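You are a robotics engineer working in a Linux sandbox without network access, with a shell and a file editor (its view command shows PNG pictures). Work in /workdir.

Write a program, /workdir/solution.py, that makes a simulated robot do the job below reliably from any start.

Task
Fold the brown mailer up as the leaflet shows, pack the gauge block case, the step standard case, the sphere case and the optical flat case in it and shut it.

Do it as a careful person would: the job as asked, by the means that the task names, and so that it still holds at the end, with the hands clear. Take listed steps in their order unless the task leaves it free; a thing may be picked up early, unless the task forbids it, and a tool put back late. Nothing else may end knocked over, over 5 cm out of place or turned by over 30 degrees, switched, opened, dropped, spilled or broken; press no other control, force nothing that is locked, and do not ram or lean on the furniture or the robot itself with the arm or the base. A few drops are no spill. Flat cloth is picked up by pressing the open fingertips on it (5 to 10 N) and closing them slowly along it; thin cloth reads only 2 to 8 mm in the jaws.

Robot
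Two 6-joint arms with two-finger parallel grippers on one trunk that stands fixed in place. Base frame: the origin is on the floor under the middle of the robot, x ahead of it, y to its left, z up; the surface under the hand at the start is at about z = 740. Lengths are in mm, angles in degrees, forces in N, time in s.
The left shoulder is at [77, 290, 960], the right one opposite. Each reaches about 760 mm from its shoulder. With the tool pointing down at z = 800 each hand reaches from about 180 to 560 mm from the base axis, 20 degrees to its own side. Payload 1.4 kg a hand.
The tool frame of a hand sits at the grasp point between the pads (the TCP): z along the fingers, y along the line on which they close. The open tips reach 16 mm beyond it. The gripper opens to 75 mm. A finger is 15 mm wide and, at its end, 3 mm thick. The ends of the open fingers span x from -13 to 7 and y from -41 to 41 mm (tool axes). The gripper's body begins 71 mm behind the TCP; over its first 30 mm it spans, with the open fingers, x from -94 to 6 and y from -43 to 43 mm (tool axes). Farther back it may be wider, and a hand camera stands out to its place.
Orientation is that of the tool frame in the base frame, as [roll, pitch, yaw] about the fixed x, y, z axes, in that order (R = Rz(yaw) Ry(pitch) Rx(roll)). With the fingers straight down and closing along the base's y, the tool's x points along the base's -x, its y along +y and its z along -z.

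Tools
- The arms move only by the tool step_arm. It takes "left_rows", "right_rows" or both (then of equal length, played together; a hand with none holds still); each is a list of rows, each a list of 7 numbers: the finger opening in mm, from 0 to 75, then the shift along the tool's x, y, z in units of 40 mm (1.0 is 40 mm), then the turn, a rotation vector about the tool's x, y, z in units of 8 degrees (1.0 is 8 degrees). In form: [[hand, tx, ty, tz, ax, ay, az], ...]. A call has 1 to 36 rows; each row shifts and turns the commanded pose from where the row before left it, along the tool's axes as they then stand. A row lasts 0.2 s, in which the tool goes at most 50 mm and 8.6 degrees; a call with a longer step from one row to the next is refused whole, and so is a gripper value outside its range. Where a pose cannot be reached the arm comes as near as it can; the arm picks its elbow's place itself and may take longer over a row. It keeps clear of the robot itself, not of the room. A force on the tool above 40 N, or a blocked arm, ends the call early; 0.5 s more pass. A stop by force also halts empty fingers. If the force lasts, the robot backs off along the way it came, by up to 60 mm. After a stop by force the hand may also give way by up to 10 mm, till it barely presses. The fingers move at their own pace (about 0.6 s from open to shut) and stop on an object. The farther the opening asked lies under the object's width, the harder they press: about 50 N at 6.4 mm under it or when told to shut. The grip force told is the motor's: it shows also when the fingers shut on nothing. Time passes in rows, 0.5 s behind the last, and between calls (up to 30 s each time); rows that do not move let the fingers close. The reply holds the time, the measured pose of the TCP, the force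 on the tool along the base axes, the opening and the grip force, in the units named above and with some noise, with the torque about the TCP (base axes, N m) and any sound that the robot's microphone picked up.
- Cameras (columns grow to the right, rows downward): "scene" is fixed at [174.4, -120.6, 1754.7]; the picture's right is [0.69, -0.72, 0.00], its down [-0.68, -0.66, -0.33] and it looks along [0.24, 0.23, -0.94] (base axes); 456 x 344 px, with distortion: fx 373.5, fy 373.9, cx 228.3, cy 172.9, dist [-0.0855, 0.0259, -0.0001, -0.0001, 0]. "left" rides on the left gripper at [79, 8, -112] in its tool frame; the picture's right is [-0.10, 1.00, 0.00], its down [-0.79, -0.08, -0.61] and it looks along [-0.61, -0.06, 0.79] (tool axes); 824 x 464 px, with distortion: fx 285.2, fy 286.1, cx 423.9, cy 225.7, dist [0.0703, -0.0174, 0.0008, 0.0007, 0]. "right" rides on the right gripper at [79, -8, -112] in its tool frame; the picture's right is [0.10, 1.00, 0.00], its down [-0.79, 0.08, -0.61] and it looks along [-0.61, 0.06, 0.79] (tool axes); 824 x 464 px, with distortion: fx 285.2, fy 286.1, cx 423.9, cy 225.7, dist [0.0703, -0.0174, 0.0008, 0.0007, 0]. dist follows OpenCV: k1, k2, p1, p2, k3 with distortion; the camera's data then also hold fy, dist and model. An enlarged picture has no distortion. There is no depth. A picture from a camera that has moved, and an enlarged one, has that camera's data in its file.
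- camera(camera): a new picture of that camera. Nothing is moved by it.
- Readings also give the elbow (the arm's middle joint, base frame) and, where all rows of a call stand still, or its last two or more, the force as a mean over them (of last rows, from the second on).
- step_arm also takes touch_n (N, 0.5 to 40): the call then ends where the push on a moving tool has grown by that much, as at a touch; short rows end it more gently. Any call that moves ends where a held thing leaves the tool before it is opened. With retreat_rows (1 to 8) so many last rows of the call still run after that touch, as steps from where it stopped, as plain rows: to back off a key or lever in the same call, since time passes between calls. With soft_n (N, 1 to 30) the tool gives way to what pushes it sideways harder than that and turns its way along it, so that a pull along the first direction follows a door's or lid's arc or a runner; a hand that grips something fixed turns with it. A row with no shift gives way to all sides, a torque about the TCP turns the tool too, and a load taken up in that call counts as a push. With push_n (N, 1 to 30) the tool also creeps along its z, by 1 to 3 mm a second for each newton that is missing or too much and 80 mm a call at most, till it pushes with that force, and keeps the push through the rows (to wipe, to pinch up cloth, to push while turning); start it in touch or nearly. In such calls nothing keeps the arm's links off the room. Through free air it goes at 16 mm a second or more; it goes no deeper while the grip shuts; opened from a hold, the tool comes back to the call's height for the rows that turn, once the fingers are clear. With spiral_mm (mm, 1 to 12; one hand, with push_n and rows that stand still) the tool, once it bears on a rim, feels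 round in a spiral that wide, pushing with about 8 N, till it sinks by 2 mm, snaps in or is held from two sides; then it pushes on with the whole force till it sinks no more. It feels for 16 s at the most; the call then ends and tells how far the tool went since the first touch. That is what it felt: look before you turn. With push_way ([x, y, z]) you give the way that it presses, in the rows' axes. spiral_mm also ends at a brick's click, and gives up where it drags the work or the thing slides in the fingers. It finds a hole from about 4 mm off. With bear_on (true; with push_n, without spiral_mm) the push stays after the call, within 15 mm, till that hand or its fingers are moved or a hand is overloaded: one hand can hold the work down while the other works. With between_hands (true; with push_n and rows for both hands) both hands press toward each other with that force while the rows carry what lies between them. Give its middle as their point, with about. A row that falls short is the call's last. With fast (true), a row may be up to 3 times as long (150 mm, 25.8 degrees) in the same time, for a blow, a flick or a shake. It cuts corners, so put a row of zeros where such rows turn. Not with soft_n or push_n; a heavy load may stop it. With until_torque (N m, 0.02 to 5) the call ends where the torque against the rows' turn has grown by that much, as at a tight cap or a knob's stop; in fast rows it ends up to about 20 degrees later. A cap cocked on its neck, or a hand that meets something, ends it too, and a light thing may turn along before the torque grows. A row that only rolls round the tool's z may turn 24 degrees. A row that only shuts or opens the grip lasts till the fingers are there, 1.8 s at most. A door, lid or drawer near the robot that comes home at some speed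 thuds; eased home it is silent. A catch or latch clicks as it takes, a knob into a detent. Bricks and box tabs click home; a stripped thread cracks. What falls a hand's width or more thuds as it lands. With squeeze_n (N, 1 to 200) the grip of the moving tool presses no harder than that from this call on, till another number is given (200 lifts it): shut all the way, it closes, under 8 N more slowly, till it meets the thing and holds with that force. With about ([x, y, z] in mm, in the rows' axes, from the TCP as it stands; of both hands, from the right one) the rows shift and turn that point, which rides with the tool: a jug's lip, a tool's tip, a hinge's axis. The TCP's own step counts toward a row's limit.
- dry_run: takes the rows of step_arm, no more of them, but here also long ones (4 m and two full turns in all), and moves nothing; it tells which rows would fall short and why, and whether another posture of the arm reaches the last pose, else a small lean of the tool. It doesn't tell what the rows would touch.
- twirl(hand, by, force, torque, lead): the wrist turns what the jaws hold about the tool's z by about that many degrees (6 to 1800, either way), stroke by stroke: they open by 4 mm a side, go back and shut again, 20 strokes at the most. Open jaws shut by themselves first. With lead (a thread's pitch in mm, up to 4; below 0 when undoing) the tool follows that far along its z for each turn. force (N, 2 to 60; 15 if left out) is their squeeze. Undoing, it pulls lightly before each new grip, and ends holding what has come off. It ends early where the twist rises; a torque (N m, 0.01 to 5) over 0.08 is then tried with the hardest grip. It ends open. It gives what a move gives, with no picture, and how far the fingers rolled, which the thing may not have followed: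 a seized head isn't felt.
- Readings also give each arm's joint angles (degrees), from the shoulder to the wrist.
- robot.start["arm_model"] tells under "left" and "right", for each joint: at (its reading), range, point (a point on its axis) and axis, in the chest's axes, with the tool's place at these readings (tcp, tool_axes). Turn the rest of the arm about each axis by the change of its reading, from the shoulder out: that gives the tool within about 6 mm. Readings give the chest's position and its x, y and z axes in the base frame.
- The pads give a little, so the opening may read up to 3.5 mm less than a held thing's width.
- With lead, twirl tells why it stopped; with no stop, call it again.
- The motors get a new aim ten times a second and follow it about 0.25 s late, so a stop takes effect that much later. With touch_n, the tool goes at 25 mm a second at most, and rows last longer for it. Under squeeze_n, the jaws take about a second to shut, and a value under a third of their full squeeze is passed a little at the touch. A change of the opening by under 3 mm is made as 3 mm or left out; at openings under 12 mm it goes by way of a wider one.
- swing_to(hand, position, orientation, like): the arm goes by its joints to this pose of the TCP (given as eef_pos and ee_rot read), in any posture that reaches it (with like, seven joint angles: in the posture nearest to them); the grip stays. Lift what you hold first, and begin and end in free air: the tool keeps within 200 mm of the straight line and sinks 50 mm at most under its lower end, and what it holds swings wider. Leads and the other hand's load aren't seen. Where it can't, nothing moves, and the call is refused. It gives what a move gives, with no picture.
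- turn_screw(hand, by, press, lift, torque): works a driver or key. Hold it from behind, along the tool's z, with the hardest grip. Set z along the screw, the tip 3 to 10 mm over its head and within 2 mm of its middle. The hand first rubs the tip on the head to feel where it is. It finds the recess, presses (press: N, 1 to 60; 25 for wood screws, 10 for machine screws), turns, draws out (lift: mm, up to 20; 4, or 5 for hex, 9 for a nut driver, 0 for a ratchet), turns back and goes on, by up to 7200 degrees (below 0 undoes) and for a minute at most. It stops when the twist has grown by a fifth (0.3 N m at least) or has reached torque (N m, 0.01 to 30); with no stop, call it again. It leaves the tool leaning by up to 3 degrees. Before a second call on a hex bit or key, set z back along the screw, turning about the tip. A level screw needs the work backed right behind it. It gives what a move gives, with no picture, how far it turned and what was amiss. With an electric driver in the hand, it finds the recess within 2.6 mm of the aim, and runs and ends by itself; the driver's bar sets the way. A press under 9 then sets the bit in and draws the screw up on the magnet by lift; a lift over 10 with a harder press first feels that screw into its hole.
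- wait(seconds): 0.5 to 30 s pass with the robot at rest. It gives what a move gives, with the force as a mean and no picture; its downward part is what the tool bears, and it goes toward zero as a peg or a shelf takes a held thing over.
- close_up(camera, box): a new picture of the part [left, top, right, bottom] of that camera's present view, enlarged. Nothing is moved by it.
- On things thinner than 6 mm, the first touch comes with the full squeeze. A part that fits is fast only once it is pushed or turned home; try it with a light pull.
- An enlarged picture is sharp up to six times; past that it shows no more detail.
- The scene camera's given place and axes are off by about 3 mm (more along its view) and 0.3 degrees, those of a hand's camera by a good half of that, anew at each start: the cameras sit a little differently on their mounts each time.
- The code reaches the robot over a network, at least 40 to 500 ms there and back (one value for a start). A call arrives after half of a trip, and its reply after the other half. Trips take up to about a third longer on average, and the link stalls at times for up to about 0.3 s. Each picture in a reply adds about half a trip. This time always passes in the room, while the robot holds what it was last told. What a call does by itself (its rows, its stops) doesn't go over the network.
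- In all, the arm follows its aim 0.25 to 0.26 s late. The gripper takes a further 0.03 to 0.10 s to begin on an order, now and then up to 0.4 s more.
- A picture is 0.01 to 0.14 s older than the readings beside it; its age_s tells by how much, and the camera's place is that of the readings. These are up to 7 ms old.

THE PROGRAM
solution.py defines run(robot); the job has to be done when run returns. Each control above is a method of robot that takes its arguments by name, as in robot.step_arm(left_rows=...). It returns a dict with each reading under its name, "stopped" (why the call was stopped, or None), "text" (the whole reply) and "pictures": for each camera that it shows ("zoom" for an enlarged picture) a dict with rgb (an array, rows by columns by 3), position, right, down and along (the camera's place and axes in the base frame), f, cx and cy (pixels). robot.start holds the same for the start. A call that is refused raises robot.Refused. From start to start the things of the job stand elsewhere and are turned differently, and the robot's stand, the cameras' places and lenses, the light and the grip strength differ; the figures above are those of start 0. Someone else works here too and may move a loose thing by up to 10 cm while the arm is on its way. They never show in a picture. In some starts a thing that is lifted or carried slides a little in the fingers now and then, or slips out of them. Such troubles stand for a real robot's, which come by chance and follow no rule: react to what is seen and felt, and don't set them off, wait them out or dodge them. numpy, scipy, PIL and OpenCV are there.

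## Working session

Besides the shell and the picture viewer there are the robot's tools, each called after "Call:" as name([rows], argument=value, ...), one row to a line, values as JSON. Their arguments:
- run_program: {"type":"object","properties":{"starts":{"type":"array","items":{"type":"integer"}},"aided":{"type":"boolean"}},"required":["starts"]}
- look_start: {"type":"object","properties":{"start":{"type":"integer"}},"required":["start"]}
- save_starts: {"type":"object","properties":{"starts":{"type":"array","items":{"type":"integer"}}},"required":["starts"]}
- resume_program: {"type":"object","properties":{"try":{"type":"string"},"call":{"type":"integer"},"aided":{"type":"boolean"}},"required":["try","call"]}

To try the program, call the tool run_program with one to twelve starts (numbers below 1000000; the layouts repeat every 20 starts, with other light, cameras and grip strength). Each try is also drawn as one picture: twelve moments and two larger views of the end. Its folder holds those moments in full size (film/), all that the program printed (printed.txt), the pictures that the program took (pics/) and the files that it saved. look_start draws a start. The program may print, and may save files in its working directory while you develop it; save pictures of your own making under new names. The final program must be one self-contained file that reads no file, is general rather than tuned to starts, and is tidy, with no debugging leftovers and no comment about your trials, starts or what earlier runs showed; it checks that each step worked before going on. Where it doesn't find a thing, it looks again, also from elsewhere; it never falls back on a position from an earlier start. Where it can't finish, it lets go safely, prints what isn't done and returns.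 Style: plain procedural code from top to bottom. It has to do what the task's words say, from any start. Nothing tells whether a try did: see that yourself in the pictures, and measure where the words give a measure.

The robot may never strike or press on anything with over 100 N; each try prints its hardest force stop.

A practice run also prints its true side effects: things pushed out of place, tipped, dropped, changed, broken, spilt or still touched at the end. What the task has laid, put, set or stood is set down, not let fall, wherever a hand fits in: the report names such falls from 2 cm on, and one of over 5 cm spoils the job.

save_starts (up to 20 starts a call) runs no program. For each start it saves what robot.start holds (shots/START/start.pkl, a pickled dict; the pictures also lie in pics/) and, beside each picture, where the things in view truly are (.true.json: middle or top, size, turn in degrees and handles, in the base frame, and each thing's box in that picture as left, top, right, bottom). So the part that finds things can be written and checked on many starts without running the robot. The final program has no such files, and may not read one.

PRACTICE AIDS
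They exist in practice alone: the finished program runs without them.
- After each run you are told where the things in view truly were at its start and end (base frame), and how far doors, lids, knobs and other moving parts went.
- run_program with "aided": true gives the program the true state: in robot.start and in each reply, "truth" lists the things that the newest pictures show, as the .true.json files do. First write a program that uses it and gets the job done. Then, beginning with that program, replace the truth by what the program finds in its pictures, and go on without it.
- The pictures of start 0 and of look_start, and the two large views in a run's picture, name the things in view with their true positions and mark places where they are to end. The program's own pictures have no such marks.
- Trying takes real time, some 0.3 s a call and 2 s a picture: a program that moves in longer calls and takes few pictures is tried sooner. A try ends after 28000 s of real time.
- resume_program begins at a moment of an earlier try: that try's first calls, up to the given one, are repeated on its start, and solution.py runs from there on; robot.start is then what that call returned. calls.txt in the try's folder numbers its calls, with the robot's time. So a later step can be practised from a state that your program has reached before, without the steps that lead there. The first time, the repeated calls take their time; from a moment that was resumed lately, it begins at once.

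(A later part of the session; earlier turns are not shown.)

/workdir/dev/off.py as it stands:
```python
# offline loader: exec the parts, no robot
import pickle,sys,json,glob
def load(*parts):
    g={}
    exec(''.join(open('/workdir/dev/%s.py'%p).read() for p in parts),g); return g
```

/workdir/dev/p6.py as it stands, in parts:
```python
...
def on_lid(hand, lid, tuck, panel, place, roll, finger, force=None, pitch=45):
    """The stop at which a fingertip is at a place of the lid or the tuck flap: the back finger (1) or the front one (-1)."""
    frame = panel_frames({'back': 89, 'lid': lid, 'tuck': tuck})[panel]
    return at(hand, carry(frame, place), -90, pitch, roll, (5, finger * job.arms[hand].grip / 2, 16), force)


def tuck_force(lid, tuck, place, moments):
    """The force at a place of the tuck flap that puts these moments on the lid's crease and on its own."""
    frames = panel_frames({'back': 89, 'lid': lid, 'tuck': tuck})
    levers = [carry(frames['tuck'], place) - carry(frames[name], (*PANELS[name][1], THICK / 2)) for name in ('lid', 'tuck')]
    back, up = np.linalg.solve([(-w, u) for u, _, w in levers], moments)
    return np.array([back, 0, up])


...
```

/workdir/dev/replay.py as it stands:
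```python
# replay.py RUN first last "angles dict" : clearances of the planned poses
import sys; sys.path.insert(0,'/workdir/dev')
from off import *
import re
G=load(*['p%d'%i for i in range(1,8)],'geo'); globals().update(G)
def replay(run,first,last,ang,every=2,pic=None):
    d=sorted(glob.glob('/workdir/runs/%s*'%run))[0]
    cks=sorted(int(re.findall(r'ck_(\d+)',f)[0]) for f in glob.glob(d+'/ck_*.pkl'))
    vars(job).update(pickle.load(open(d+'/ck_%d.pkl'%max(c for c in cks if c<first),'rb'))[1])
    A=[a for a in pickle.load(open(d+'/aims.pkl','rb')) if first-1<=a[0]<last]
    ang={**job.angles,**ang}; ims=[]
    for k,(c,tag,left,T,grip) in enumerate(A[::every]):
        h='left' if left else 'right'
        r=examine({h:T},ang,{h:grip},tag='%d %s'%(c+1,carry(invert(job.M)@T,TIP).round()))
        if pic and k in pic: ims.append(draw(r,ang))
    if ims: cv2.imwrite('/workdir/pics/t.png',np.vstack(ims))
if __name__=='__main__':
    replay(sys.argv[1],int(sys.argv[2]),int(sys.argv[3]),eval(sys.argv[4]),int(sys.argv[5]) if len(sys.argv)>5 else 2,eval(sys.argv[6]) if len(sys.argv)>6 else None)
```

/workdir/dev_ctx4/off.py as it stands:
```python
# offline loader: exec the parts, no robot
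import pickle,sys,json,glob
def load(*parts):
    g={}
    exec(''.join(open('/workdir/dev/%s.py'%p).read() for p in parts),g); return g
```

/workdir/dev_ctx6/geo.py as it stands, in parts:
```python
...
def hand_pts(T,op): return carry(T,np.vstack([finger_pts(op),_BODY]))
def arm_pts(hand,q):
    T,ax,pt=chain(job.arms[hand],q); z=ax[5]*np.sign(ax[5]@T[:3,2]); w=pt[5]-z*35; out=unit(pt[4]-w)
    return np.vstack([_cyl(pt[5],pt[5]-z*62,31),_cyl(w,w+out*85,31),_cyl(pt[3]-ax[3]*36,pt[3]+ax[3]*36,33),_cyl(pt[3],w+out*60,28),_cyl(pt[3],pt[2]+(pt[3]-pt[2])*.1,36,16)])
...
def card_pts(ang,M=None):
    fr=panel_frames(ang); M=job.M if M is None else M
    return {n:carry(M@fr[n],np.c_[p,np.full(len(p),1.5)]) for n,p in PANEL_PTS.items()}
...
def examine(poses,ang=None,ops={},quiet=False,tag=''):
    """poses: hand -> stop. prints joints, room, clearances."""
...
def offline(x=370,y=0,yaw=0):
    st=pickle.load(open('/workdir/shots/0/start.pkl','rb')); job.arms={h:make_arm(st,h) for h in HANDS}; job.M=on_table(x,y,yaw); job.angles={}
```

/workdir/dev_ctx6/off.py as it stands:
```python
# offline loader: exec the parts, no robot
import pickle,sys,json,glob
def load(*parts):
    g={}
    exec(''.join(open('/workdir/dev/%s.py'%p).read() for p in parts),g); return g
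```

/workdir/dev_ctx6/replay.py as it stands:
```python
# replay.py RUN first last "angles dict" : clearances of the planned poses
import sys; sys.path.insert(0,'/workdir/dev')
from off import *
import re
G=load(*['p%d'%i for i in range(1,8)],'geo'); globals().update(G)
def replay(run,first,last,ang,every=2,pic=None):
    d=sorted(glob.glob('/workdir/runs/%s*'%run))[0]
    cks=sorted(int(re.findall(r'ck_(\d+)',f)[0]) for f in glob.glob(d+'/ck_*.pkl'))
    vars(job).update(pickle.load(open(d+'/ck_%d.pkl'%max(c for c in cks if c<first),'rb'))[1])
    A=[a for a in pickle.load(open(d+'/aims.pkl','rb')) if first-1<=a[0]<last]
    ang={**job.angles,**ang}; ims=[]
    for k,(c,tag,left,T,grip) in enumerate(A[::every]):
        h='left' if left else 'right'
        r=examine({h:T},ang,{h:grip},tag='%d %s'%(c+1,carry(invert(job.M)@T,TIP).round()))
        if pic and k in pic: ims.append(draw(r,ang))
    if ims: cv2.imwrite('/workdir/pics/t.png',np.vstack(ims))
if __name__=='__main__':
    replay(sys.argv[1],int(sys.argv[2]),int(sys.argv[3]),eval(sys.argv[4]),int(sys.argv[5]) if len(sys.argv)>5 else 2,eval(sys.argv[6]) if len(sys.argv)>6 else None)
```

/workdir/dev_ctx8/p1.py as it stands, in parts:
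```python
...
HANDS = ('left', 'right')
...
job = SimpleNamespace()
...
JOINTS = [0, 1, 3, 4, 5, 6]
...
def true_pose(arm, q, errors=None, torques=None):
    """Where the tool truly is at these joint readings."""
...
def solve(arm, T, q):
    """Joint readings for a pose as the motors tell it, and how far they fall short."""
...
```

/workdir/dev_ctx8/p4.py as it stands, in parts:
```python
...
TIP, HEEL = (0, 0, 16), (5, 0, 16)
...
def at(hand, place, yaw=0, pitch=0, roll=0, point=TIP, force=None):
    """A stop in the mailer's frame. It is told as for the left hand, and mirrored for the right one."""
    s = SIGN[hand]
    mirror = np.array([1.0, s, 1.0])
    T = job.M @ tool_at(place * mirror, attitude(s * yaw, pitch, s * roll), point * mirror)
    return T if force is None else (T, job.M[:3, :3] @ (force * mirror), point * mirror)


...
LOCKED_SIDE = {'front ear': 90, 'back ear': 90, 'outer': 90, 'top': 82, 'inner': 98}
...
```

```bash
cd /workdir; cat > /tmp/blk.py <<'E'
import sys; sys.path.insert(0,'/workdir/dev')
from replay import *
run,first,last=sys.argv[1],int(sys.argv[2]),int(sys.argv[3])
d='/workdir/runs/'+run
cks=sorted(int(re.findall(r'ck_(\d+)',f)[0]) for f in glob.glob(d+'/ck_*.pkl'))
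vars(job).update(pickle.load(open(d+'/ck_%d.pkl'%max(c for c in cks if c<first),'rb'))[1])
RAW,CMDS=pickle.load(open(d+'/raw.pkl','rb')); R={c:r for c,r,s in RAW}
print(job.arms['right'].limits.T)
for c,cm in CMDS:
    if first<=c<=last:
        r=R[c]; cl={}; act={}; txt=''
        for h in HANDS:
            a=job.arms[h]; qm=np.array(r[h+'_joint angles'])[JOINTS]; q,sh=solve(a,cm[h][0],qm)
            cl[h]=(hand_pts(cm[h][0],r[h+'_opening']),arm_pts(h,q)); act[h]=(hand_pts(true_pose(a,qm),r[h+'_opening']),arm_pts(h,qm))
            if h=='right': txt='q%s cmd%s sh%.0f minx %.0f'%(qm.round().astype(int).tolist(),q.round().astype(int).tolist(),sh,np.vstack(cl[h])[:len(cl[h][0])+400,0].min())
        tr=cKDTree(np.vstack(act['right']))
        cards={n:round(tr.query(p)[0].min()-1.5) for n,p in card_pts({**job.angles,'lid':-3,'back':91}).items() if n in('right wing','left wing','front','right top','right outer')}
        print(c,txt,'cmdgap %.0f actgap %.0f'%(gap(np.vstack(cl['left']),np.vstack(cl['right'])),gap(np.vstack(act['left']),np.vstack(act['right']))),cards)
E
python3 /tmp/blk.py 075_start2 724 740; python3 /tmp/blk.py 075_start18 786 800;  python3 /tmp/blk.py 075_start14 775 784
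```

```text
[[-148.  -88.    2.  -88.    2. -118.]
 [ 173.  118.  175.   88.  178.  118.]]
724 q[17, 34, 74, 52, 43, -61] cmd[17, 33, 75, 51, 43, -61] sh0 minx 431 cmdgap 93 actgap 62 {'front': 164, 'left wing': 113, 'right outer': 146, 'right top': 143, 'right wing': 59}
725 q[17, 33, 75, 52, 43, -61] cmd[17, 33, 75, 51, 43, -61] sh0 minx 434 cmdgap 112 actgap 79 {'front': 175, 'left wing': 112, 'right outer': 144, 'right top': 141, 'right wing': 55}
726 q[30, 26, 153, -83, 72, -83] cmd[30, 28, 154, -76, 73, -83] sh0 minx 250 cmdgap 52 actgap 40 {'front': 73, 'left wing': 98, 'right outer': 67, 'right top': 67, 'right wing': 11}
727 q[30, 26, 153, -80, 72, -82] cmd[30, 27, 154, -73, 73, -81] sh0 minx 249 cmdgap 52 actgap 41 {'front': 69, 'left wing': 98, 'right outer': 63, 'right top': 63, 'right wing': 3}
728 q[30, 26, 153, -79, 72, -81] cmd[30, 27, 154, -71, 72, -79] sh0 minx 250 cmdgap 50 actgap 38 {'front': 66, 'left wing': 96, 'right outer': 60, 'right top': 60, 'right wing': 5}
729 q[30, 26, 153, -78, 72, -81] cmd[30, 28, 154, -69, 72, -79] sh0 minx 248 cmdgap 54 actgap 39 {'front': 64, 'left wing': 97, 'right outer': 58, 'right top': 58, 'right wing': 4}
730 q[30, 26, 153, -78, 71, -81] cmd[30, 28, 154, -68, 72, -79] sh0 minx 246 cmdgap 56 actgap 39 {'front': 64, 'left wing': 96, 'right outer': 58, 'right top': 58, 'right wing': 5}
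731 q[30, 25, 152, -76, 71, -80] cmd[30, 27, 154, -64, 71, -77] sh0 minx 248 cmdgap 57 actgap 38 {'front': 62, 'left wing': 96, 'right outer': 56, 'right top': 56, 'right wing': 3}
732 q[30, 25, 152, -76, 70, -79] cmd[30, 28, 154, -62, 71, -77] sh0 minx 245 cmdgap 62 actgap 39 {'front': 61, 'left wing': 96, 'right outer': 55, 'right top': 55, 'right wing': 3}
733 q[30, 25, 152, -76, 70, -80] cmd[30, 28, 154, -62, 71, -77] sh0 minx 244 cmdgap 64 actgap 39 {'front': 61, 'left wing': 96, 'right outer': 55, 'right top': 55, 'right wing': 3}
734 q[30, 27, 152, -82, 71, -80] cmd[30, 27, 152, -82, 71, -80] sh0 minx 260 cmdgap 45 actgap 34 {'front': 72, 'left wing': 94, 'right outer': 64, 'right top': 64, 'right wing': 3}
735 q[30, 26, 152, -82, 71, -80] cmd[30, 26, 152, -82, 71, -80] sh0 minx 261 cmdgap 43 actgap 33 {'front': 74, 'left wing': 93, 'right outer': 67, 'right top': 66, 'right wing': 4}
736 q[30, 26, 152, -81, 71, -80] cmd[30, 26, 152, -81, 71, -80] sh0 minx 261 cmdgap 42 actgap 31 {'front': 76, 'left wing': 93, 'right outer': 68, 'right top': 67, 'right wing': 4}
738 q[28, 12, 145, -45, 67, -73] cmd[28, 10, 146, -47, 67, -74] sh0 minx 277 cmdgap 35 actgap 15 {'front': 89, 'left wing': 95, 'right outer': 84, 'right top': 84, 'right wing': 10}
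739 q[28, 12, 145, -45, 67, -73] cmd[28, 10, 146, -47, 67, -74] sh0 minx 277 cmdgap 34 actgap 16 {'front': 88, 'left wing': 95, 'right outer': 83, 'right top': 82, 'right wing': 10}
740 q[23, -3, 153, -36, 62, -76] cmd[23, -4, 155, -41, 63, -76] sh0 minx 244 cmdgap 83 actgap 61 {'front': 107, 'left wing': 140, 'right outer': 97, 'right top': 95, 'right wing': 19}
[[-148.  -88.    2.  -88.    2. -118.]
 [ 173.  118.  175.   88.  178.  118.]]
786 q[29, 8, 136, -28, 64, -69] cmd[29, 9, 136, -28, 63, -69] sh0 minx 298 cmdgap 34 actgap 27 {'front': 114, 'left wing': 99, 'right outer': 111, 'right top': 109, 'right wing': 31}
787 q[29, 8, 136, -27, 63, -69] cmd[29, 9, 136, -28, 63, -69] sh0 minx 298 cmdgap 39 actgap 22 {'front': 119, 'left wing': 104, 'right outer': 115, 'right top': 115, 'right wing': 42}
788 q[32, 28, 149, -80, 71, -81] cmd[32, 30, 150, -73, 72, -81] sh0 minx 258 cmdgap 42 actgap 37 {'front': 73, 'left wing': 98, 'right outer': 66, 'right top': 66, 'right wing': 10}
789 q[32, 28, 149, -78, 71, -80] cmd[32, 30, 150, -70, 72, -79] sh0 minx 258 cmdgap 43 actgap 38 {'front': 68, 'left wing': 97, 'right outer': 61, 'right top': 61, 'right wing': 4}
790 q[32, 28, 149, -76, 71, -79] cmd[32, 30, 150, -68, 71, -77] sh0 minx 259 cmdgap 44 actgap 37 {'front': 66, 'left wing': 97, 'right outer': 59, 'right top': 59, 'right wing': 5}
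791 q[32, 28, 149, -76, 71, -79] cmd[32, 30, 150, -67, 71, -77] sh0 minx 257 cmdgap 45 actgap 37 {'front': 65, 'left wing': 98, 'right outer': 58, 'right top': 58, 'right wing': 5}
792 q[32, 28, 149, -76, 70, -79] cmd[32, 30, 150, -66, 71, -77] sh0 minx 255 cmdgap 48 actgap 38 {'front': 64, 'left wing': 98, 'right outer': 58, 'right top': 58, 'right wing': 5}
793 q[32, 27, 148, -73, 70, -77] cmd[32, 30, 150, -62, 70, -75] sh0 minx 256 cmdgap 51 actgap 36 {'front': 63, 'left wing': 96, 'right outer': 56, 'right top': 56, 'right wing': 3}
794 q[32, 27, 148, -75, 70, -78] cmd[32, 27, 148, -75, 70, -78] sh0 minx 269 cmdgap 33 actgap 34 {'front': 72, 'left wing': 96, 'right outer': 64, 'right top': 64, 'right wing': 4}
795 q[32, 27, 148, -75, 70, -78] cmd[32, 27, 148, -75, 70, -78] sh0 minx 270 cmdgap 33 actgap 33 {'front': 73, 'left wing': 94, 'right outer': 65, 'right top': 65, 'right wing': 5}
796 q[32, 28, 148, -77, 70, -78] cmd[32, 28, 148, -77, 70, -78] sh0 minx 270 cmdgap 33 actgap 34 {'front': 72, 'left wing': 94, 'right outer': 64, 'right top': 64, 'right wing': 5}
797 q[32, 28, 148, -77, 70, -78] cmd[32, 28, 148, -77, 70, -78] sh0 minx 269 cmdgap 33 actgap 34 {'front': 70, 'left wing': 94, 'right outer': 62, 'right top': 62, 'right wing': 6}
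798 q[32, 28, 148, -78, 70, -78] cmd[32, 28, 148, -78, 70, -78] sh0 minx 269 cmdgap 33 actgap 34 {'front': 72, 'left wing': 93, 'right outer': 64, 'right top': 64, 'right wing': 5}
800 q[30, 14, 141, -42, 66, -72] cmd[30, 13, 142, -45, 66, -72] sh0 minx 286 cmdgap 28 actgap 25 {'front': 88, 'left wing': 97, 'right outer': 84, 'right top': 83, 'right wing': 10}
[[-148.  -88.    2.  -88.    2. -118.]
 [ 173.  118.  175.   88.  178.  118.]]
775 q[19, 35, 71, 52, 41, -63] cmd[19, 34, 72, 52, 41, -63] sh0 minx 430 cmdgap 103 actgap 76 {'front': 167, 'left wing': 116, 'right outer': 149, 'right top': 146, 'right wing': 60}
776 q[19, 35, 72, 52, 41, -62] cmd[19, 34, 72, 52, 41, -63] sh0 minx 434 cmdgap 121 actgap 92 {'front': 177, 'left wing': 114, 'right outer': 147, 'right top': 144, 'right wing': 57}
777 q[31, 26, 151, -80, 70, -84] cmd[31, 29, 152, -75, 72, -84] sh0 minx 255 cmdgap 50 actgap 46 {'front': 74, 'left wing': 101, 'right outer': 68, 'right top': 68, 'right wing': 12}
778 q[31, 27, 151, -80, 70, -83] cmd[31, 28, 152, -72, 71, -82] sh0 minx 255 cmdgap 49 actgap 48 {'front': 68, 'left wing': 101, 'right outer': 62, 'right top': 62, 'right wing': 2}
779 q[31, 27, 150, -78, 70, -82] cmd[31, 28, 151, -70, 70, -80] sh0 minx 256 cmdgap 47 actgap 45 {'front': 65, 'left wing': 100, 'right outer': 59, 'right top': 59, 'right wing': 3}
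780 q[31, 27, 150, -77, 70, -82] cmd[31, 28, 151, -69, 70, -80] sh0 minx 255 cmdgap 49 actgap 47 {'front': 61, 'left wing': 101, 'right outer': 56, 'right top': 56, 'right wing': 1}
781 q[31, 27, 150, -74, 69, -80] cmd[31, 28, 151, -66, 69, -78] sh0 minx 257 cmdgap 47 actgap 46 {'front': 56, 'left wing': 99, 'right outer': 50, 'right top': 50, 'right wing': 2}
782 q[31, 28, 150, -75, 69, -80] cmd[31, 30, 150, -68, 69, -78] sh0 minx 258 cmdgap 48 actgap 49 {'front': 50, 'left wing': 98, 'right outer': 44, 'right top': 44, 'right wing': 3}
784 q[29, 12, 144, -48, 66, -75] cmd[29, 11, 143, -47, 66, -75] sh0 minx 283 cmdgap 43 actgap 31 {'front': 100, 'left wing': 100, 'right outer': 95, 'right top': 95, 'right wing': 19}
```

```bash
cd /workdir; cat > /tmp/tk.py <<'E'
import sys; sys.path.insert(0,'/workdir/dev')
from replay import *
offline(408,0,0)
ang={'front':89,'back':91,'lid':-4,'left wing':90,'right wing':90}
for h in HANDS: ang.update({h+' '+n:a for n,a in LOCKED_SIDE.items()})
def pressed(tuck,roll,moment,v,pitch,along=248):
    place=(along,v,1.5*(job.arms['right'].grip==0))
    return on_lid('right',-6,tuck,'tuck',place,roll,1,tuck_force(-6,tuck,place,(-moment/5,moment)),pitch)
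holders={'grip':(at('left',(-27,85,42),0,35,0,HEEL,(0,0,-12)),9),'rim':(at('left',(-20,84,61.5),0,25,-32,HEEL,(0,0,-16)),0)}
for hn,(H,op) in holders.items():
  for v in (34,15,0,-15):
    for pitch in (50,42):
        out=[]
        for tuck,roll,g in ((0,0,50),(50,47,0),(85,79,0),(94,76,13),(106,73,20),(116,70,26),(124,70,30)):
            job.arms['right'].grip=g
            S=pressed(tuck,roll,150*(tuck>0),v,pitch)
            r=examine({'left':H,'right':S},None,{'left':op,'right':g},quiet=True)
            tr=cKDTree(hand_pts(S[0],g)); P=card_pts({**ang,'tuck':tuck})
            out.append('w%2.0f/%2.0f h%3.0f r%3.0f'%(tr.query(P['right wing'])[0].min()-1.5,tr.query(P['left wing'])[0].min()-1.5,min(r['hands'],r['cmd']),r['right']['room']))
        print(hn,v,pitch,' | '.join(out),'x',round(r['right']['minx']))
E
python3 /tmp/tk.py
```

```text
grip 34 50 w56/113 h 66 r 42 | w45/109 h 38 r 42 | w16/104 h 55 r  8 | w 9/103 h 55 r 10 | w10/102 h 54 r 12 | w 9/102 h 53 r 15 | w 8/102 h 54 r 14 x 260
grip 34 42 w56/112 h 60 r 33 | w48/107 h 23 r 44 | w21/103 h 39 r 10 | w16/101 h 39 r 13 | w16/101 h 39 r 16 | w15/101 h 39 r 19 | w15/101 h 41 r 18 x 248
grip 15 50 w67/96 h 52 r 43 | w51/91 h 20 r 44 | w22/86 h 38 r  9 | w22/84 h 38 r 12 | w22/83 h 37 r 14 | w21/83 h 36 r 17 | w20/83 h 38 r 15 x 260
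grip 15 42 w70/95 h 47 r 34 | w59/90 h  8 r 46 | w30/84 h 24 r 12 | w30/83 h 24 r 15 | w30/82 h 23 r 18 | w29/82 h 23 r 21 | w28/82 h 25 r 19 x 248
grip 0 50 w77/83 h 42 r 43 | w53/78 h 10 r 45 | w29/71 h 25 r 11 | w31/69 h 25 r 13 | w30/68 h 25 r 15 | w29/68 h 24 r 18 | w27/68 h 26 r 16 x 260
grip 0 42 w81/82 h 37 r 34 | w63/76 h  1 r 49 | w40/70 h 12 r 14 | w41/68 h 12 r 16 | w41/67 h 12 r 19 | w40/67 h 12 r 22 | w37/67 h 14 r 21 x 248
grip -15 50 w73/71 h 32 r 44 | w59/65 h  2 r 47 | w39/57 h 14 r 12 | w40/54 h 14 r 14 | w40/53 h 13 r 16 | w38/53 h 14 r 19 | w36/53 h 15 r 18 x 260
grip -15 42 w85/70 h 29 r 35 | w69/63 h  1 r 51 | w43/56 h  2 r 15 | w43/53 h  2 r 18 | w43/52 h  3 r 21 | w42/52 h  2 r 24 | w40/52 h  4 r 22 x 248
rim 34 50 w56/113 h127 r 42 | w45/109 h128 r 42 | w16/104 h111 r  8 | w 9/103 h110 r 10 | w10/102 h111 r 12 | w 9/102 h111 r 15 | w 8/102 h110 r 14 x 260
rim 34 42 w56/112 h126 r 33 | w48/107 h127 r 44 | w21/103 h 95 r 10 | w16/101 h 94 r 13 | w16/101 h 95 r 16 | w15/101 h 95 r 19 | w15/101 h 94 r 18 x 248
rim 15 50 w67/96 h109 r 43 | w51/91 h109 r 44 | w22/86 h 93 r  9 | w22/84 h 92 r 12 | w22/83 h 92 r 14 | w21/83 h 93 r 17 | w20/83 h 91 r 15 x 260
rim 15 42 w70/95 h108 r 34 | w59/90 h108 r 46 | w30/84 h 77 r 12 | w30/83 h 77 r 15 | w30/82 h 77 r 18 | w29/82 h 77 r 21 | w28/82 h 76 r 19 x 248
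rim 0 50 w77/83 h 95 r 43 | w53/78 h 95 r 45 | w29/71 h 79 r 11 | w31/69 h 78 r 13 | w30/68 h 78 r 15 | w29/68 h 78 r 18 | w27/68 h 77 r 16 x 260
rim 0 42 w81/82 h 94 r 34 | w63/76 h 94 r 49 | w40/70 h 64 r 14 | w41/68 h 63 r 16 | w41/67 h 63 r 19 | w40/67 h 64 r 22 | w37/67 h 62 r 21 x 248
rim -15 50 w73/71 h 81 r 44 | w59/65 h 80 r 47 | w39/57 h 65 r 12 | w40/54 h 63 r 14 | w40/53 h 63 r 16 | w38/53 h 64 r 19 | w36/53 h 63 r 18 x 260
rim -15 42 w85/70 h 80 r 35 | w69/63 h 79 r 51 | w43/56 h 51 r 15 | w43/53 h 49 r 18 | w43/52 h 49 r 21 | w42/52 h 50 r 24 | w40/52 h 48 r 22 x 248
```

```bash
cd /workdir; sed -n 75,300p dev/p2.py
```

```text
        frames[name] = frames[parent] @ pose(c - R @ c, R)
    return frames


# ---------------------------------------------------------------- pictures

def camera_pose(picture):
    U, _, V = np.linalg.svd(np.array([picture['right'], picture['down'], picture['along']], float).T)
    return pose(picture['position'], U @ V)


def to_pixels(picture, X):
    """Pixels of points given in the camera's frame."""
    depth = np.maximum(X[..., 2], 1e-3)
    x, y = X[..., 0] / depth, X[..., 1] / depth
    if 'dist' in picture:
        k1, k2, p1, p2, _ = picture['dist']
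        r2 = np.minimum(x * x + y * y, 3.5)
        g = 1 + k1 * r2 + k2 * r2 * r2
        x, y = x * g + 2 * p1 * x * y + p2 * (r2 + 2 * x * x), y * g + p1 * (r2 + 2 * y * y) + 2 * p2 * x * y
    return np.clip(np.stack([picture['f'] * x + picture['cx'], picture.get('fy', picture['f']) * y + picture['cy']], -1),
                   -5000, 5000)


def sample(image, pixels):
    return cv2.remap(image, pixels[..., 0].astype(np.float32), pixels[..., 1].astype(np.float32), cv2.INTER_LINEAR,
                     borderMode=cv2.BORDER_REPLICATE)


def fill_hull(image, pixels, value=1):
    cv2.fillConvexPoly(image, cv2.convexHull(np.round(pixels * 8).astype(np.int32)), value, shift=3)


def hand_shape(opening):
    """The corners of the two fingers and of the gripper's body, in the tool's frame."""
    finger = ((-6, 16, 3), (-22, -8, 8), (-52, -35, 18), (-90, -62, 27))
    fingers = [[(x, s * (opening / 2 + y), z) for far, z, thick in finger for x in (far, 6) for y in (0, thick)] for s in (1, -1)]
    return fingers + [[(x, y, z) for x in (-94, 10) for y in (-54, 54) for z in (-60, -100)]]


def make_view(camera, picture, C, hidden):
    """A picture with its camera's pose and its colours, taken against those of the table top."""
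    image = cv2.GaussianBlur(picture['rgb'].astype(np.float32), (0, 0), 0.8) + 2
    logs = np.log(image)
    warm, green, light = logs[..., 0] - logs[..., 2], logs[..., 1] - (logs[..., 0] + logs[..., 2]) / 2, image.mean(2)
    if camera not in job.tints:
        bright = light > 0.6 * np.percentile(light, 85)
        table = bright & (warm < np.percentile(warm[bright], 8) + 0.1)
        job.tints[camera] = [np.median(colour[table]) for colour in (warm, green, light)]
    warm, green, light = warm - job.tints[camera][0], green - job.tints[camera][1], light / job.tints[camera][2] * ~hidden
    card = (warm > 0.47) & (np.abs(green) < 0.14) & (light > 0.15)
    bare = (warm < 0.4) & (light > 0.5)
    evidence = cv2.resize(card.astype(np.float32) - bare, None, fx=0.25, fy=0.25, interpolation=cv2.INTER_AREA)
    return SimpleNamespace(picture=picture, C=C, warm=warm, green=green, light=light, card=card, bare=bare, evidence=evidence)


def look(camera):
    picture = job.robot.camera(camera=camera)['pictures'][camera]
    hidden = np.zeros(picture['rgb'].shape[:2], np.uint8)
    if camera == 'scene':
        return make_view(camera, picture, camera_pose(picture), hidden > 0)
    mount = invert(read_pose(job.reply, camera)) @ camera_pose(picture) @ job.arms[camera].seat
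    for part in hand_shape(job.reply[camera + '_opening']):
        fill_hull(hidden, to_pixels(picture, carry(invert(mount), part)))
    view = make_view(camera, picture, where(camera) @ mount, cv2.dilate(hidden, np.ones((9, 9), np.uint8)) > 0)
    view.mount = mount
    return view


def climb(score, start, steps, halvings):
    """Searches from start for the highest score, in ever smaller steps along each axis."""
    x, best = np.array(start, float), score(np.array(start, float))
    for scale in 0.5 ** np.arange(halvings + 1):
        for _ in range(8):
            before = best
            for step in np.vstack([np.diag(steps), -np.diag(steps)]) * scale:
                value = score(x + step)
                if value > best:
                    x, best = x + step, value
            if best == before:
                break
    return x, best


# ---------------------------------------------------------------- finding the mailer

def silhouette(picture, frames):
    """The rim points on the mailer's outline, for panel frames in the camera's frame: their flat places, panels,
    pixels and outward normals."""
    rows, columns = picture['rgb'].shape[:2]
    mask = np.zeros((rows, columns), np.uint8)
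    for T, outline in zip(frames, OUTLINES):
        for w in (0, THICK / 2, THICK):
            X = carry(T, np.c_[outline, np.full(len(outline), w)])
            if (X[:, 2] > 10).sum() > 2:
                cv2.fillPoly(mask, [np.round(to_pixels(picture, X[X[:, 2] > 10]) * 8).astype(np.int32)], 1, shift=3)
    middle = RIM + [0, 0, THICK / 2]
    X = placed(frames, middle, RIM_OWNER)
    pixels = to_pixels(picture, X)
    along = to_pixels(picture, placed(frames, middle + RIM_WAY, RIM_OWNER)) - pixels
    size = np.linalg.norm(along, axis=1)
    normals = np.c_[along[:, 1], -along[:, 0]] / np.maximum(size, 1e-6)[:, None]
    ok = ((X[:, 2] > 30) & (np.hypot(X[:, 0], X[:, 1]) < 1.7 * X[:, 2]) & (pixels > 5).all(1)
          & (pixels < [columns - 6, rows - 6]).all(1) & (size > 0.25 * picture['f'] / np.maximum(X[:, 2], 1)))
    rise = ((to_pixels(picture, placed(frames, RIM + [0, 0, THICK], RIM_OWNER)) - pixels) * normals).sum(1)
    ahead, behind = [sample(mask, (pixels + s * (np.abs(rise) + 2.5)[:, None] * normals)[None])[0] for s in (1, -1)]
    ok &= ahead != behind
    outward = np.where(ahead < behind, 1, -1)
    places = np.c_[RIM[:, :2], np.where(rise * outward > 0, THICK, 0)]
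    return (places[ok], RIM_OWNER[ok], to_pixels(picture, placed(frames, places, RIM_OWNER))[ok],
            (normals * outward[:, None])[ok])


def placed(frames, places, owners):
    return np.einsum('nij,nj->ni', frames[owners, :3, :3], places) + frames[owners, :3, 3]


def find_edges(view, pixels, normals, reach):
    """How far along each normal the card gives way to a lit background, and whether it does."""
    s = np.arange(-reach - 3, reach + 3.01, 0.5)
    line = pixels[:, None] + s[None, :, None] * normals[:, None]
    warm, light, green = sample(view.warm, line), sample(view.light, line), sample(view.green, line)
    inside, outside, slope, s = warm[:, :-12], warm[:, 12:], warm[:, 4:-8] - warm[:, 8:-4], s[6:-6]
    ok = (inside > 0.4) & (outside < 0.4) & (inside - outside > 0.25) & (light[:, 12:] > 0.45) & (green[:, :-12] > -0.14)
    k = np.clip(np.argmax(np.where(ok, slope * (1 - 0.4 * np.abs(s) / reach), -1), 1), 1, len(s) - 2)
    i = np.arange(len(pixels))
    a, b, c = slope[i, k - 1], slope[i, k], slope[i, k + 1]
    return s[k] + 0.5 * np.clip(0.5 * (a - c) / np.minimum(a - 2 * b + c, -1e-4), -1, 1), ok[i, k] & (b > 0.13)


def frames_of(M, angles):
    return M @ np.array(list(panel_frames(angles).values()))


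def align(views, frames_at, start, spread, reaches):
    """Lays the outline on the card's edges. frames_at gives the panels' frames in each camera for a set of numbers,
    which are expected within spread of zero. Gives the numbers, how sure each is and the edges' misses."""
    x, doubt, misses = np.array(start, float), np.array(spread, float), np.zeros(0)
    for reach in reaches:
        edges = []
        for view, frames in zip(views, frames_at(x)):
            places, owners, pixels, normals = silhouette(view.picture, frames)
            off, ok = find_edges(view, pixels, normals, reach) if len(pixels) else (np.zeros(0), np.zeros(0, bool))
            edges.append((places[ok], owners[ok], normals[ok], ((pixels * normals).sum(1) + off)[ok]))

        def misses_at(x):
            return np.concatenate([(to_pixels(view.picture, placed(frames, places, owners)) * normals).sum(1) - goal
                                   for view, frames, (places, owners, normals, goal) in zip(views, frames_at(x), edges)])

        misses = misses_at(x)
        J = np.array([misses_at(x + d) - misses for d in np.eye(len(x)) * 0.01]).T / 0.01
        for _ in range(4):
            weight = 1 / (1 + (misses * 4 / reach) ** 2) / (0.4 + reach / 8) ** 2
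            covariance = np.linalg.inv(J.T @ (J * weight[:, None]) + np.diag(np.power(spread, -2.0)))
            step = -covariance @ (J.T @ (weight * misses) + x / np.square(spread))
            x, misses, doubt = x + step, misses + J @ step, np.sqrt(np.diag(covariance))
    return x, doubt, misses


def covered(view, frames):
    """The part of a view's evidence that the mailer covers: with its card (1) or its label (2)."""
    frames = invert(view.C) @ frames
    pixels, lid = to_pixels(view.picture, placed(frames, OUTLINE, OUTLINE_OWNER)), frames[NAMES.index('lid')]
    mask = np.zeros(view.evidence.shape, np.uint8)
    for outline in np.split(np.round((pixels - 1.5) * 2).astype(np.int32), np.cumsum([len(o) for o in OUTLINES[:-1]])):
        cv2.fillPoly(mask, [outline], 1, shift=3)
    if invert(lid)[2, 3] < 0:
        fill_hull(mask, (to_pixels(view.picture, carry(lid, LABEL)) - 1.5) / 4, 2)
    return mask


def agreement(views, M, angles):
    frames = frames_of(M, angles)
    return sum(view.evidence[covered(view, frames) == 1].sum() for view in views)


def near_table(view):
    """The part of a view's evidence that shows the table on this side of the leaflet, whose drawings are brown too."""
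    rows, columns = np.indices(view.evidence.shape) * 4
    rays = np.dstack([columns - view.picture['cx'], rows - view.picture['cy'], 0 * rows + view.picture['f']]) @ view.C[:3, :3].T
    return rays[..., 0] * (view.C[2, 3] - TABLE) < rays[..., 2] * (view.C[0, 3] - 630)


def disagreement(views):
    """The share of the mailer, as it is believed to be, that the views contradict."""
    frames, wrong, seen = frames_of(job.M, job.angles), 0, 1
    for view in views:
        mask, spot = covered(view, frames), np.ones((3, 3), np.uint8)
        core, around = cv2.erode(mask % 2, spot), (cv2.dilate(mask, spot, iterations=6) > 0) & (cv2.dilate(mask, spot) == 0)
        if 'left outer' in job.locked:
            fill_hull(core, (to_pixels(view.picture, carry(invert(view.C) @ job.M, CARGO)) - 1.5) / 4, 0)
        inside = view.evidence[core > 0]
        wrong += (inside < -0.5).sum() + (view.evidence[around & near_table(view)] > 0.9).sum()
        seen += (inside > 0.5).sum()
    return wrong / seen if seen > 100 else 1.0


def moved(M, x):
    return M @ pose([x[0], x[1], 0], turn(UP, x[2]))


def search_mailer(views, reach, turns):
    """Tries places all round the one where the mailer was expected, and takes the best."""
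    def score(x):
        return agreement(views, moved(job.M, x), job.angles)

    steps = np.arange(-reach, reach + 1, 40)
    tries = sorted(((u, v, yaw) for u in steps for v in steps for yaw in range(-turns, turns + 1, 20)), key=score)
    job.M = moved(job.M, max((climb(score, x, (16, 16, 8), 3) for x in tries[-4:]), key=lambda found: found[1])[0])


def fit_mailer(views, loose):
    """Fits the mailer's pose and creases to the views. The loose creases may be far from their expected angles."""
    loose = [name for name in loose if name not in job.locked]
    names = [name for name in dict.fromkeys([*loose, *job.angles]) if name not in job.locked]
    expected = np.array([job.angles.get(name, 0.0) for name in names])
    spread = np.r_[30, 30, 15, [30 if name in loose else 4 for name in names], np.full(2 * len(views), 0.12)]
    count = 3 + len(names)

    def state(x):
        return moved(job.M, x), {**job.locked, **dict(zip(names, expected + x[3:]))}

    def score(x):
        return agreement(views, *state(x)) - 2 * np.square(x / spread[:len(x)]).sum()

    def frames_at(x):
```

```bash
cd /workdir; sed -n 300,420p dev/p2.py; cat /tmp/b.py /tmp/c.py; python3 /tmp/b.py 075_start2 748
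```

```text
    def frames_at(x):
        frames = frames_of(*state(x[:count]))
        return [invert(nudge(view.C, np.r_[0, 0, 0, tilt, 0])) @ frames for view, tilt in zip(views, x[count:].reshape(-1, 2))]

    x = np.zeros(count)
    for _ in range(2):
        x[:3] = climb(lambda shift: score(np.r_[shift, x[3:]]), x[:3], (8, 8, 4), 2)[0]
        for k in range(3, 3 + len(loose)):
            x[k] = max(np.arange(-10, 146, 5) - expected[k - 3], key=lambda a: score(np.r_[x[:k], a, x[k + 1:]]))
    x, doubt, _ = align(views, frames_at, np.r_[x, np.zeros(2 * len(views))], spread, (10, 6, 4, 3))
    job.M, job.angles = state(x[:count])
    job.doubt = dict(zip(names, doubt[3:]))


def glance(hand):
    """Corrects the mailer's pose by a picture from where the hand is. Tells whether it lies where it was thought to."""
    view = look(hand)
    x = align([view], lambda x: [invert(view.C) @ frames_of(moved(job.M, x), job.angles)], np.zeros(3), (2, 2, 0.4), (10, 6, 4))[0]
    job.M = moved(job.M, x)
    return disagreement([view]) < 0.1


# ---------------------------------------------------------------- calibration

def place_camera(view):
    """The camera's pose as the outline of the flat blank shows it, or None."""
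    frames = frames_of(job.M, {})
    _, _, pixels, normals = silhouette(view.picture, invert(view.C) @ frames)
    if len(pixels) < 60:
        return None
    steps = np.arange(-48, 49, 3.0)
    shifts = np.stack(np.meshgrid(steps, steps), -1).reshape(-1, 1, 2)
    card, bare = [cv2.GaussianBlur(mask.astype(np.float32), (0, 0), 3) for mask in (view.card, view.bare)]
    score = (sample(card, pixels - 6 * normals + shifts) * sample(bare, pixels + 6 * normals + shifts)).sum(1)
    dx, dy = np.degrees(shifts[np.argmax(score), 0] / view.picture['f']) * 0.85
    x, _, misses = align([view], lambda x: [invert(nudge(view.C, x)) @ frames], (0, 0, 0, dy, -dx, 0),
                         (20, 20, 20, 5, 5, 5), (16, 12, 8, 6, 4, 3))
    good = np.abs(misses) < 1
    return nudge(view.C, x) if good.sum() > 70 and good.mean() > 0.75 else None


def camera_shift(views):
    """How the camera sits off its told place, from where the tip of the shut fingers shows in these views."""
    tip = carry(invert(views[0].mount), (6, 0, 16))
    expected = to_pixels(views[0].picture, tip)
    grid = np.stack(np.meshgrid(np.arange(-120, 121), np.arange(-100, 161)), -1) / 8 + expected
    grey = np.percentile([sample(view.picture['rgb'].mean(2).astype(np.float32), grid) for view in views], 70, axis=0)
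    dark = grey < (np.median(grey[:20]) + np.percentile(grey[-40:], 10)) / 2
    top = np.argmax(dark.sum(1) > 24)
    off = np.array([grid[top + 24:top + 80][dark[top + 24:top + 80]][:, 0].mean(), grid[top, 0, 1]]) - expected
    return pose(np.r_[-off * tip[2] / views[0].picture['f'], 0]) if np.abs(off).max() < 9 else np.eye(4)


def parked(hand):
    return pose([300, SIGN[hand] * 300, 985], attitude())


def fit_errors(arm):
    """Fits the arm's errors to the poses that its camera saw. Gives each view's miss in mm."""
    torques = [weight_torques(arm, q) for q, _ in arm.views]

    def misses(x):
        errors = USUAL_ERRORS + x * ERROR_SPREAD
        offs = [invert(true_pose(arm, q, errors, t)) @ T for (q, T), t in zip(arm.views, torques)]
        return np.concatenate([np.r_[D[:3, 3] / 0.7, cv2.Rodrigues(D[:3, :3])[0].ravel() * 400] for D in offs] + [x * 0.5])

    found = least_squares(misses, (arm.errors - USUAL_ERRORS) / ERROR_SPREAD, loss='soft_l1', f_scale=2.0, max_nfev=30,
                          diff_step=1e-3)
    arm.errors = USUAL_ERRORS + found.x * ERROR_SPREAD
    arm.aim = true_pose(arm, arm.q)
    return np.linalg.norm(found.fun[:-len(found.x)].reshape(-1, 6)[:, :3], axis=1) * 0.7


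def calibrate(hand):
    """Looks at the flat blank from the postures that the job uses, and learns where the hand truly is."""
    arm, s = job.arms[hand], SIGN[hand]
    arm.views, arm.grip, views = [], 0, []
    stops = [(-20, 110, 170, 0, 10, 0), (-60, 170, 90, 10, 0, -20), (0, 170, 80, -60, 10, 0), (10, 150, 120, -85, 40, 10),
             (70, 120, 100, -100, 25, 0), (130, 60, 130, -70, 10, 15), (40, 0, 90, -30, 0, 20), (-30, -40, 110, -10, 25, -15),
             (-80, 10, 80, 20, 20, 0), (-60, 60, 70, -80, 30, -15), (0, 90, 70, -90, 0, 15), (20, 220, 195, -15, 5, 0)]
    for u, v, w, yaw, pitch, roll in stops:
        T = pose(job.M[:3, 3]) @ tool_at([u, s * v, w], attitude(s * yaw, pitch, s * roll))
        if ease(hand, T) < 3:
            continue
        move({hand: [T, T]}, step=40)
        views.append(look(hand))
        C = place_camera(views[-1])
        if C is not None:
            arm.views.append((joints_now(hand), C @ invert(views[-1].mount)))
            if len(arm.views) == 1:
                fit_errors(arm)
    move({hand: parked(hand)}, step=40)
    if len(arm.views) < 5:
        return False
    shift, mount = camera_shift(views), views[0].mount
    arm.seat = arm.seat @ shift
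    arm.views = [(q, T @ mount @ invert(mount @ shift)) for q, T in arm.views]
    return np.sort(fit_errors(arm))[-2] < 2.5


def find_blank(known=False):
    """Finds the flat blank and calibrates both arms on it. It has to lie still from the first picture to the last."""
    for _ in range(4):
        move({hand: [parked(hand)] * 2 for hand in HANDS}, step=40)
        if not known:
            job.M = on_table(400, 0, 0)
            views = [look(camera) for camera in (*HANDS, 'scene')]
            search_mailer(views, 200, 60)
            fit_mailer(views[2:], ())
        if all(calibrate(hand) for hand in HANDS):
            before = job.M
            move({'left': [parked('left')] * 2})
            fit_mailer([look('left')], ())
            if apart(before, job.M)[0] < 6 and apart(before, job.M)[1] < 1.5:
                job.M = before
                return
        known = False
    raise Unfinished('the flat mailer was not found')
import sys; sys.path.insert(0,'/workdir/dev')
from replay import *
from data import views_of,rebuild
L=views_of(sys.argv[1]); c=int(sys.argv[2]); vars(job).update(pickle.load(open('runs/%s/ck_%d.pkl'%(sys.argv[1],c),'rb'))[1])
E=[e for e in L if e['count'] in (c-1,c)]; V=[rebuild(G,e) for e in E]
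print(disagreement(V),job.angles)
ims=[]
for v in V:
    im=(v.picture['rgb'][...,::-1]*1.5).clip(0,255).astype(np.uint8); m=cv2.resize(covered(v,frames_of(job.M,job.angles)),None,fx=4,fy=4,interpolation=0)
    for k in (1,2): cv2.drawContours(im,cv2.findContours((m>=k).astype(np.uint8),cv2.RETR_LIST,cv2.CHAIN_APPROX_NONE)[0],-1,(0,255,0),1)
    ev=cv2.cvtColor(cv2.resize(((v.evidence+1)*127).astype(np.uint8),None,fx=4,fy=4,interpolation=0),cv2.COLOR_GRAY2BGR)
    ys,xs=np.nonzero(m); x0=max(0,xs.mean().astype(int)-200); y0=max(0,ys.mean().astype(int)-130)
    ims.append(np.vstack([cv2.resize(i[y0:y0+260,x0:x0+400],(600,390)) for i in (im,ev)]))
cv2.imwrite('pics/t.png',np.hstack(ims))
# refit all logged surveys of some runs, compare with the truth
import sys; sys.path.insert(0,'/workdir/dev')
from replay import *
from data import views_of,rebuild
import collections
ERR=collections.defaultdict(list)
for run in sys.argv[1:]:
    L=[e for e in views_of(run) if e['tag']=='survey' or e['tag']=='<listcomp>']; offline()
    for a,b in zip(L,L[1:]):
        if a['camera']=='left' and b['camera']=='right' and b['count']==a['count']+1:
            job.tints=b['tints']; job.M=a['M']; job.angles=dict(a['angles']); t={**a['truth'],**b['truth']}
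            job.locked={h+' '+n:v for h in HANDS for n,v in LOCKED_SIDE.items() if t.get(h+' outer',{}).get('now',job.angles.get(h+' outer',0))>85}
            V=[rebuild(G,e) for e in (a,b)]
            loose=[k for k in job.angles if k in ('lid','tuck','back','front') or (k in t and abs(t[k]['now']-job.angles[k])>5)]
            fit_mailer(V,loose)
            print(run,b['count'],'%.3f'%disagreement(V),*['%s=%.0f[%.0f]'%(k,v,t[k]['now']) for k,v in job.angles.items() if k in t and k not in job.locked and abs(v-t[k]['now'])>3])
            for k,v in job.angles.items():
                if k in t and k not in job.locked: ERR[k].append(v-t[k]['now'])
for k,v in ERR.items(): print(k,len(v),'%.1f %.1f'%(np.mean(v),np.std(v)))
0.0005797101449275362 {'right front ear': 90, 'right back ear': 90, 'right outer': 90, 'right top': 82, 'right inner': 98, 'left front ear': 90, 'left back ear': 90, 'left outer': 90, 'left top': 82, 'left inner': 98, 'lid': np.float64(-5.991881543309034), 'tuck': np.float64(132.71050558502725), 'right wing': np.float64(96.09150929006564), 'left wing': np.float64(99.04410024203638), 'back': np.float64(92.91873323001654), 'front': np.float64(89.79295456960531)}
```

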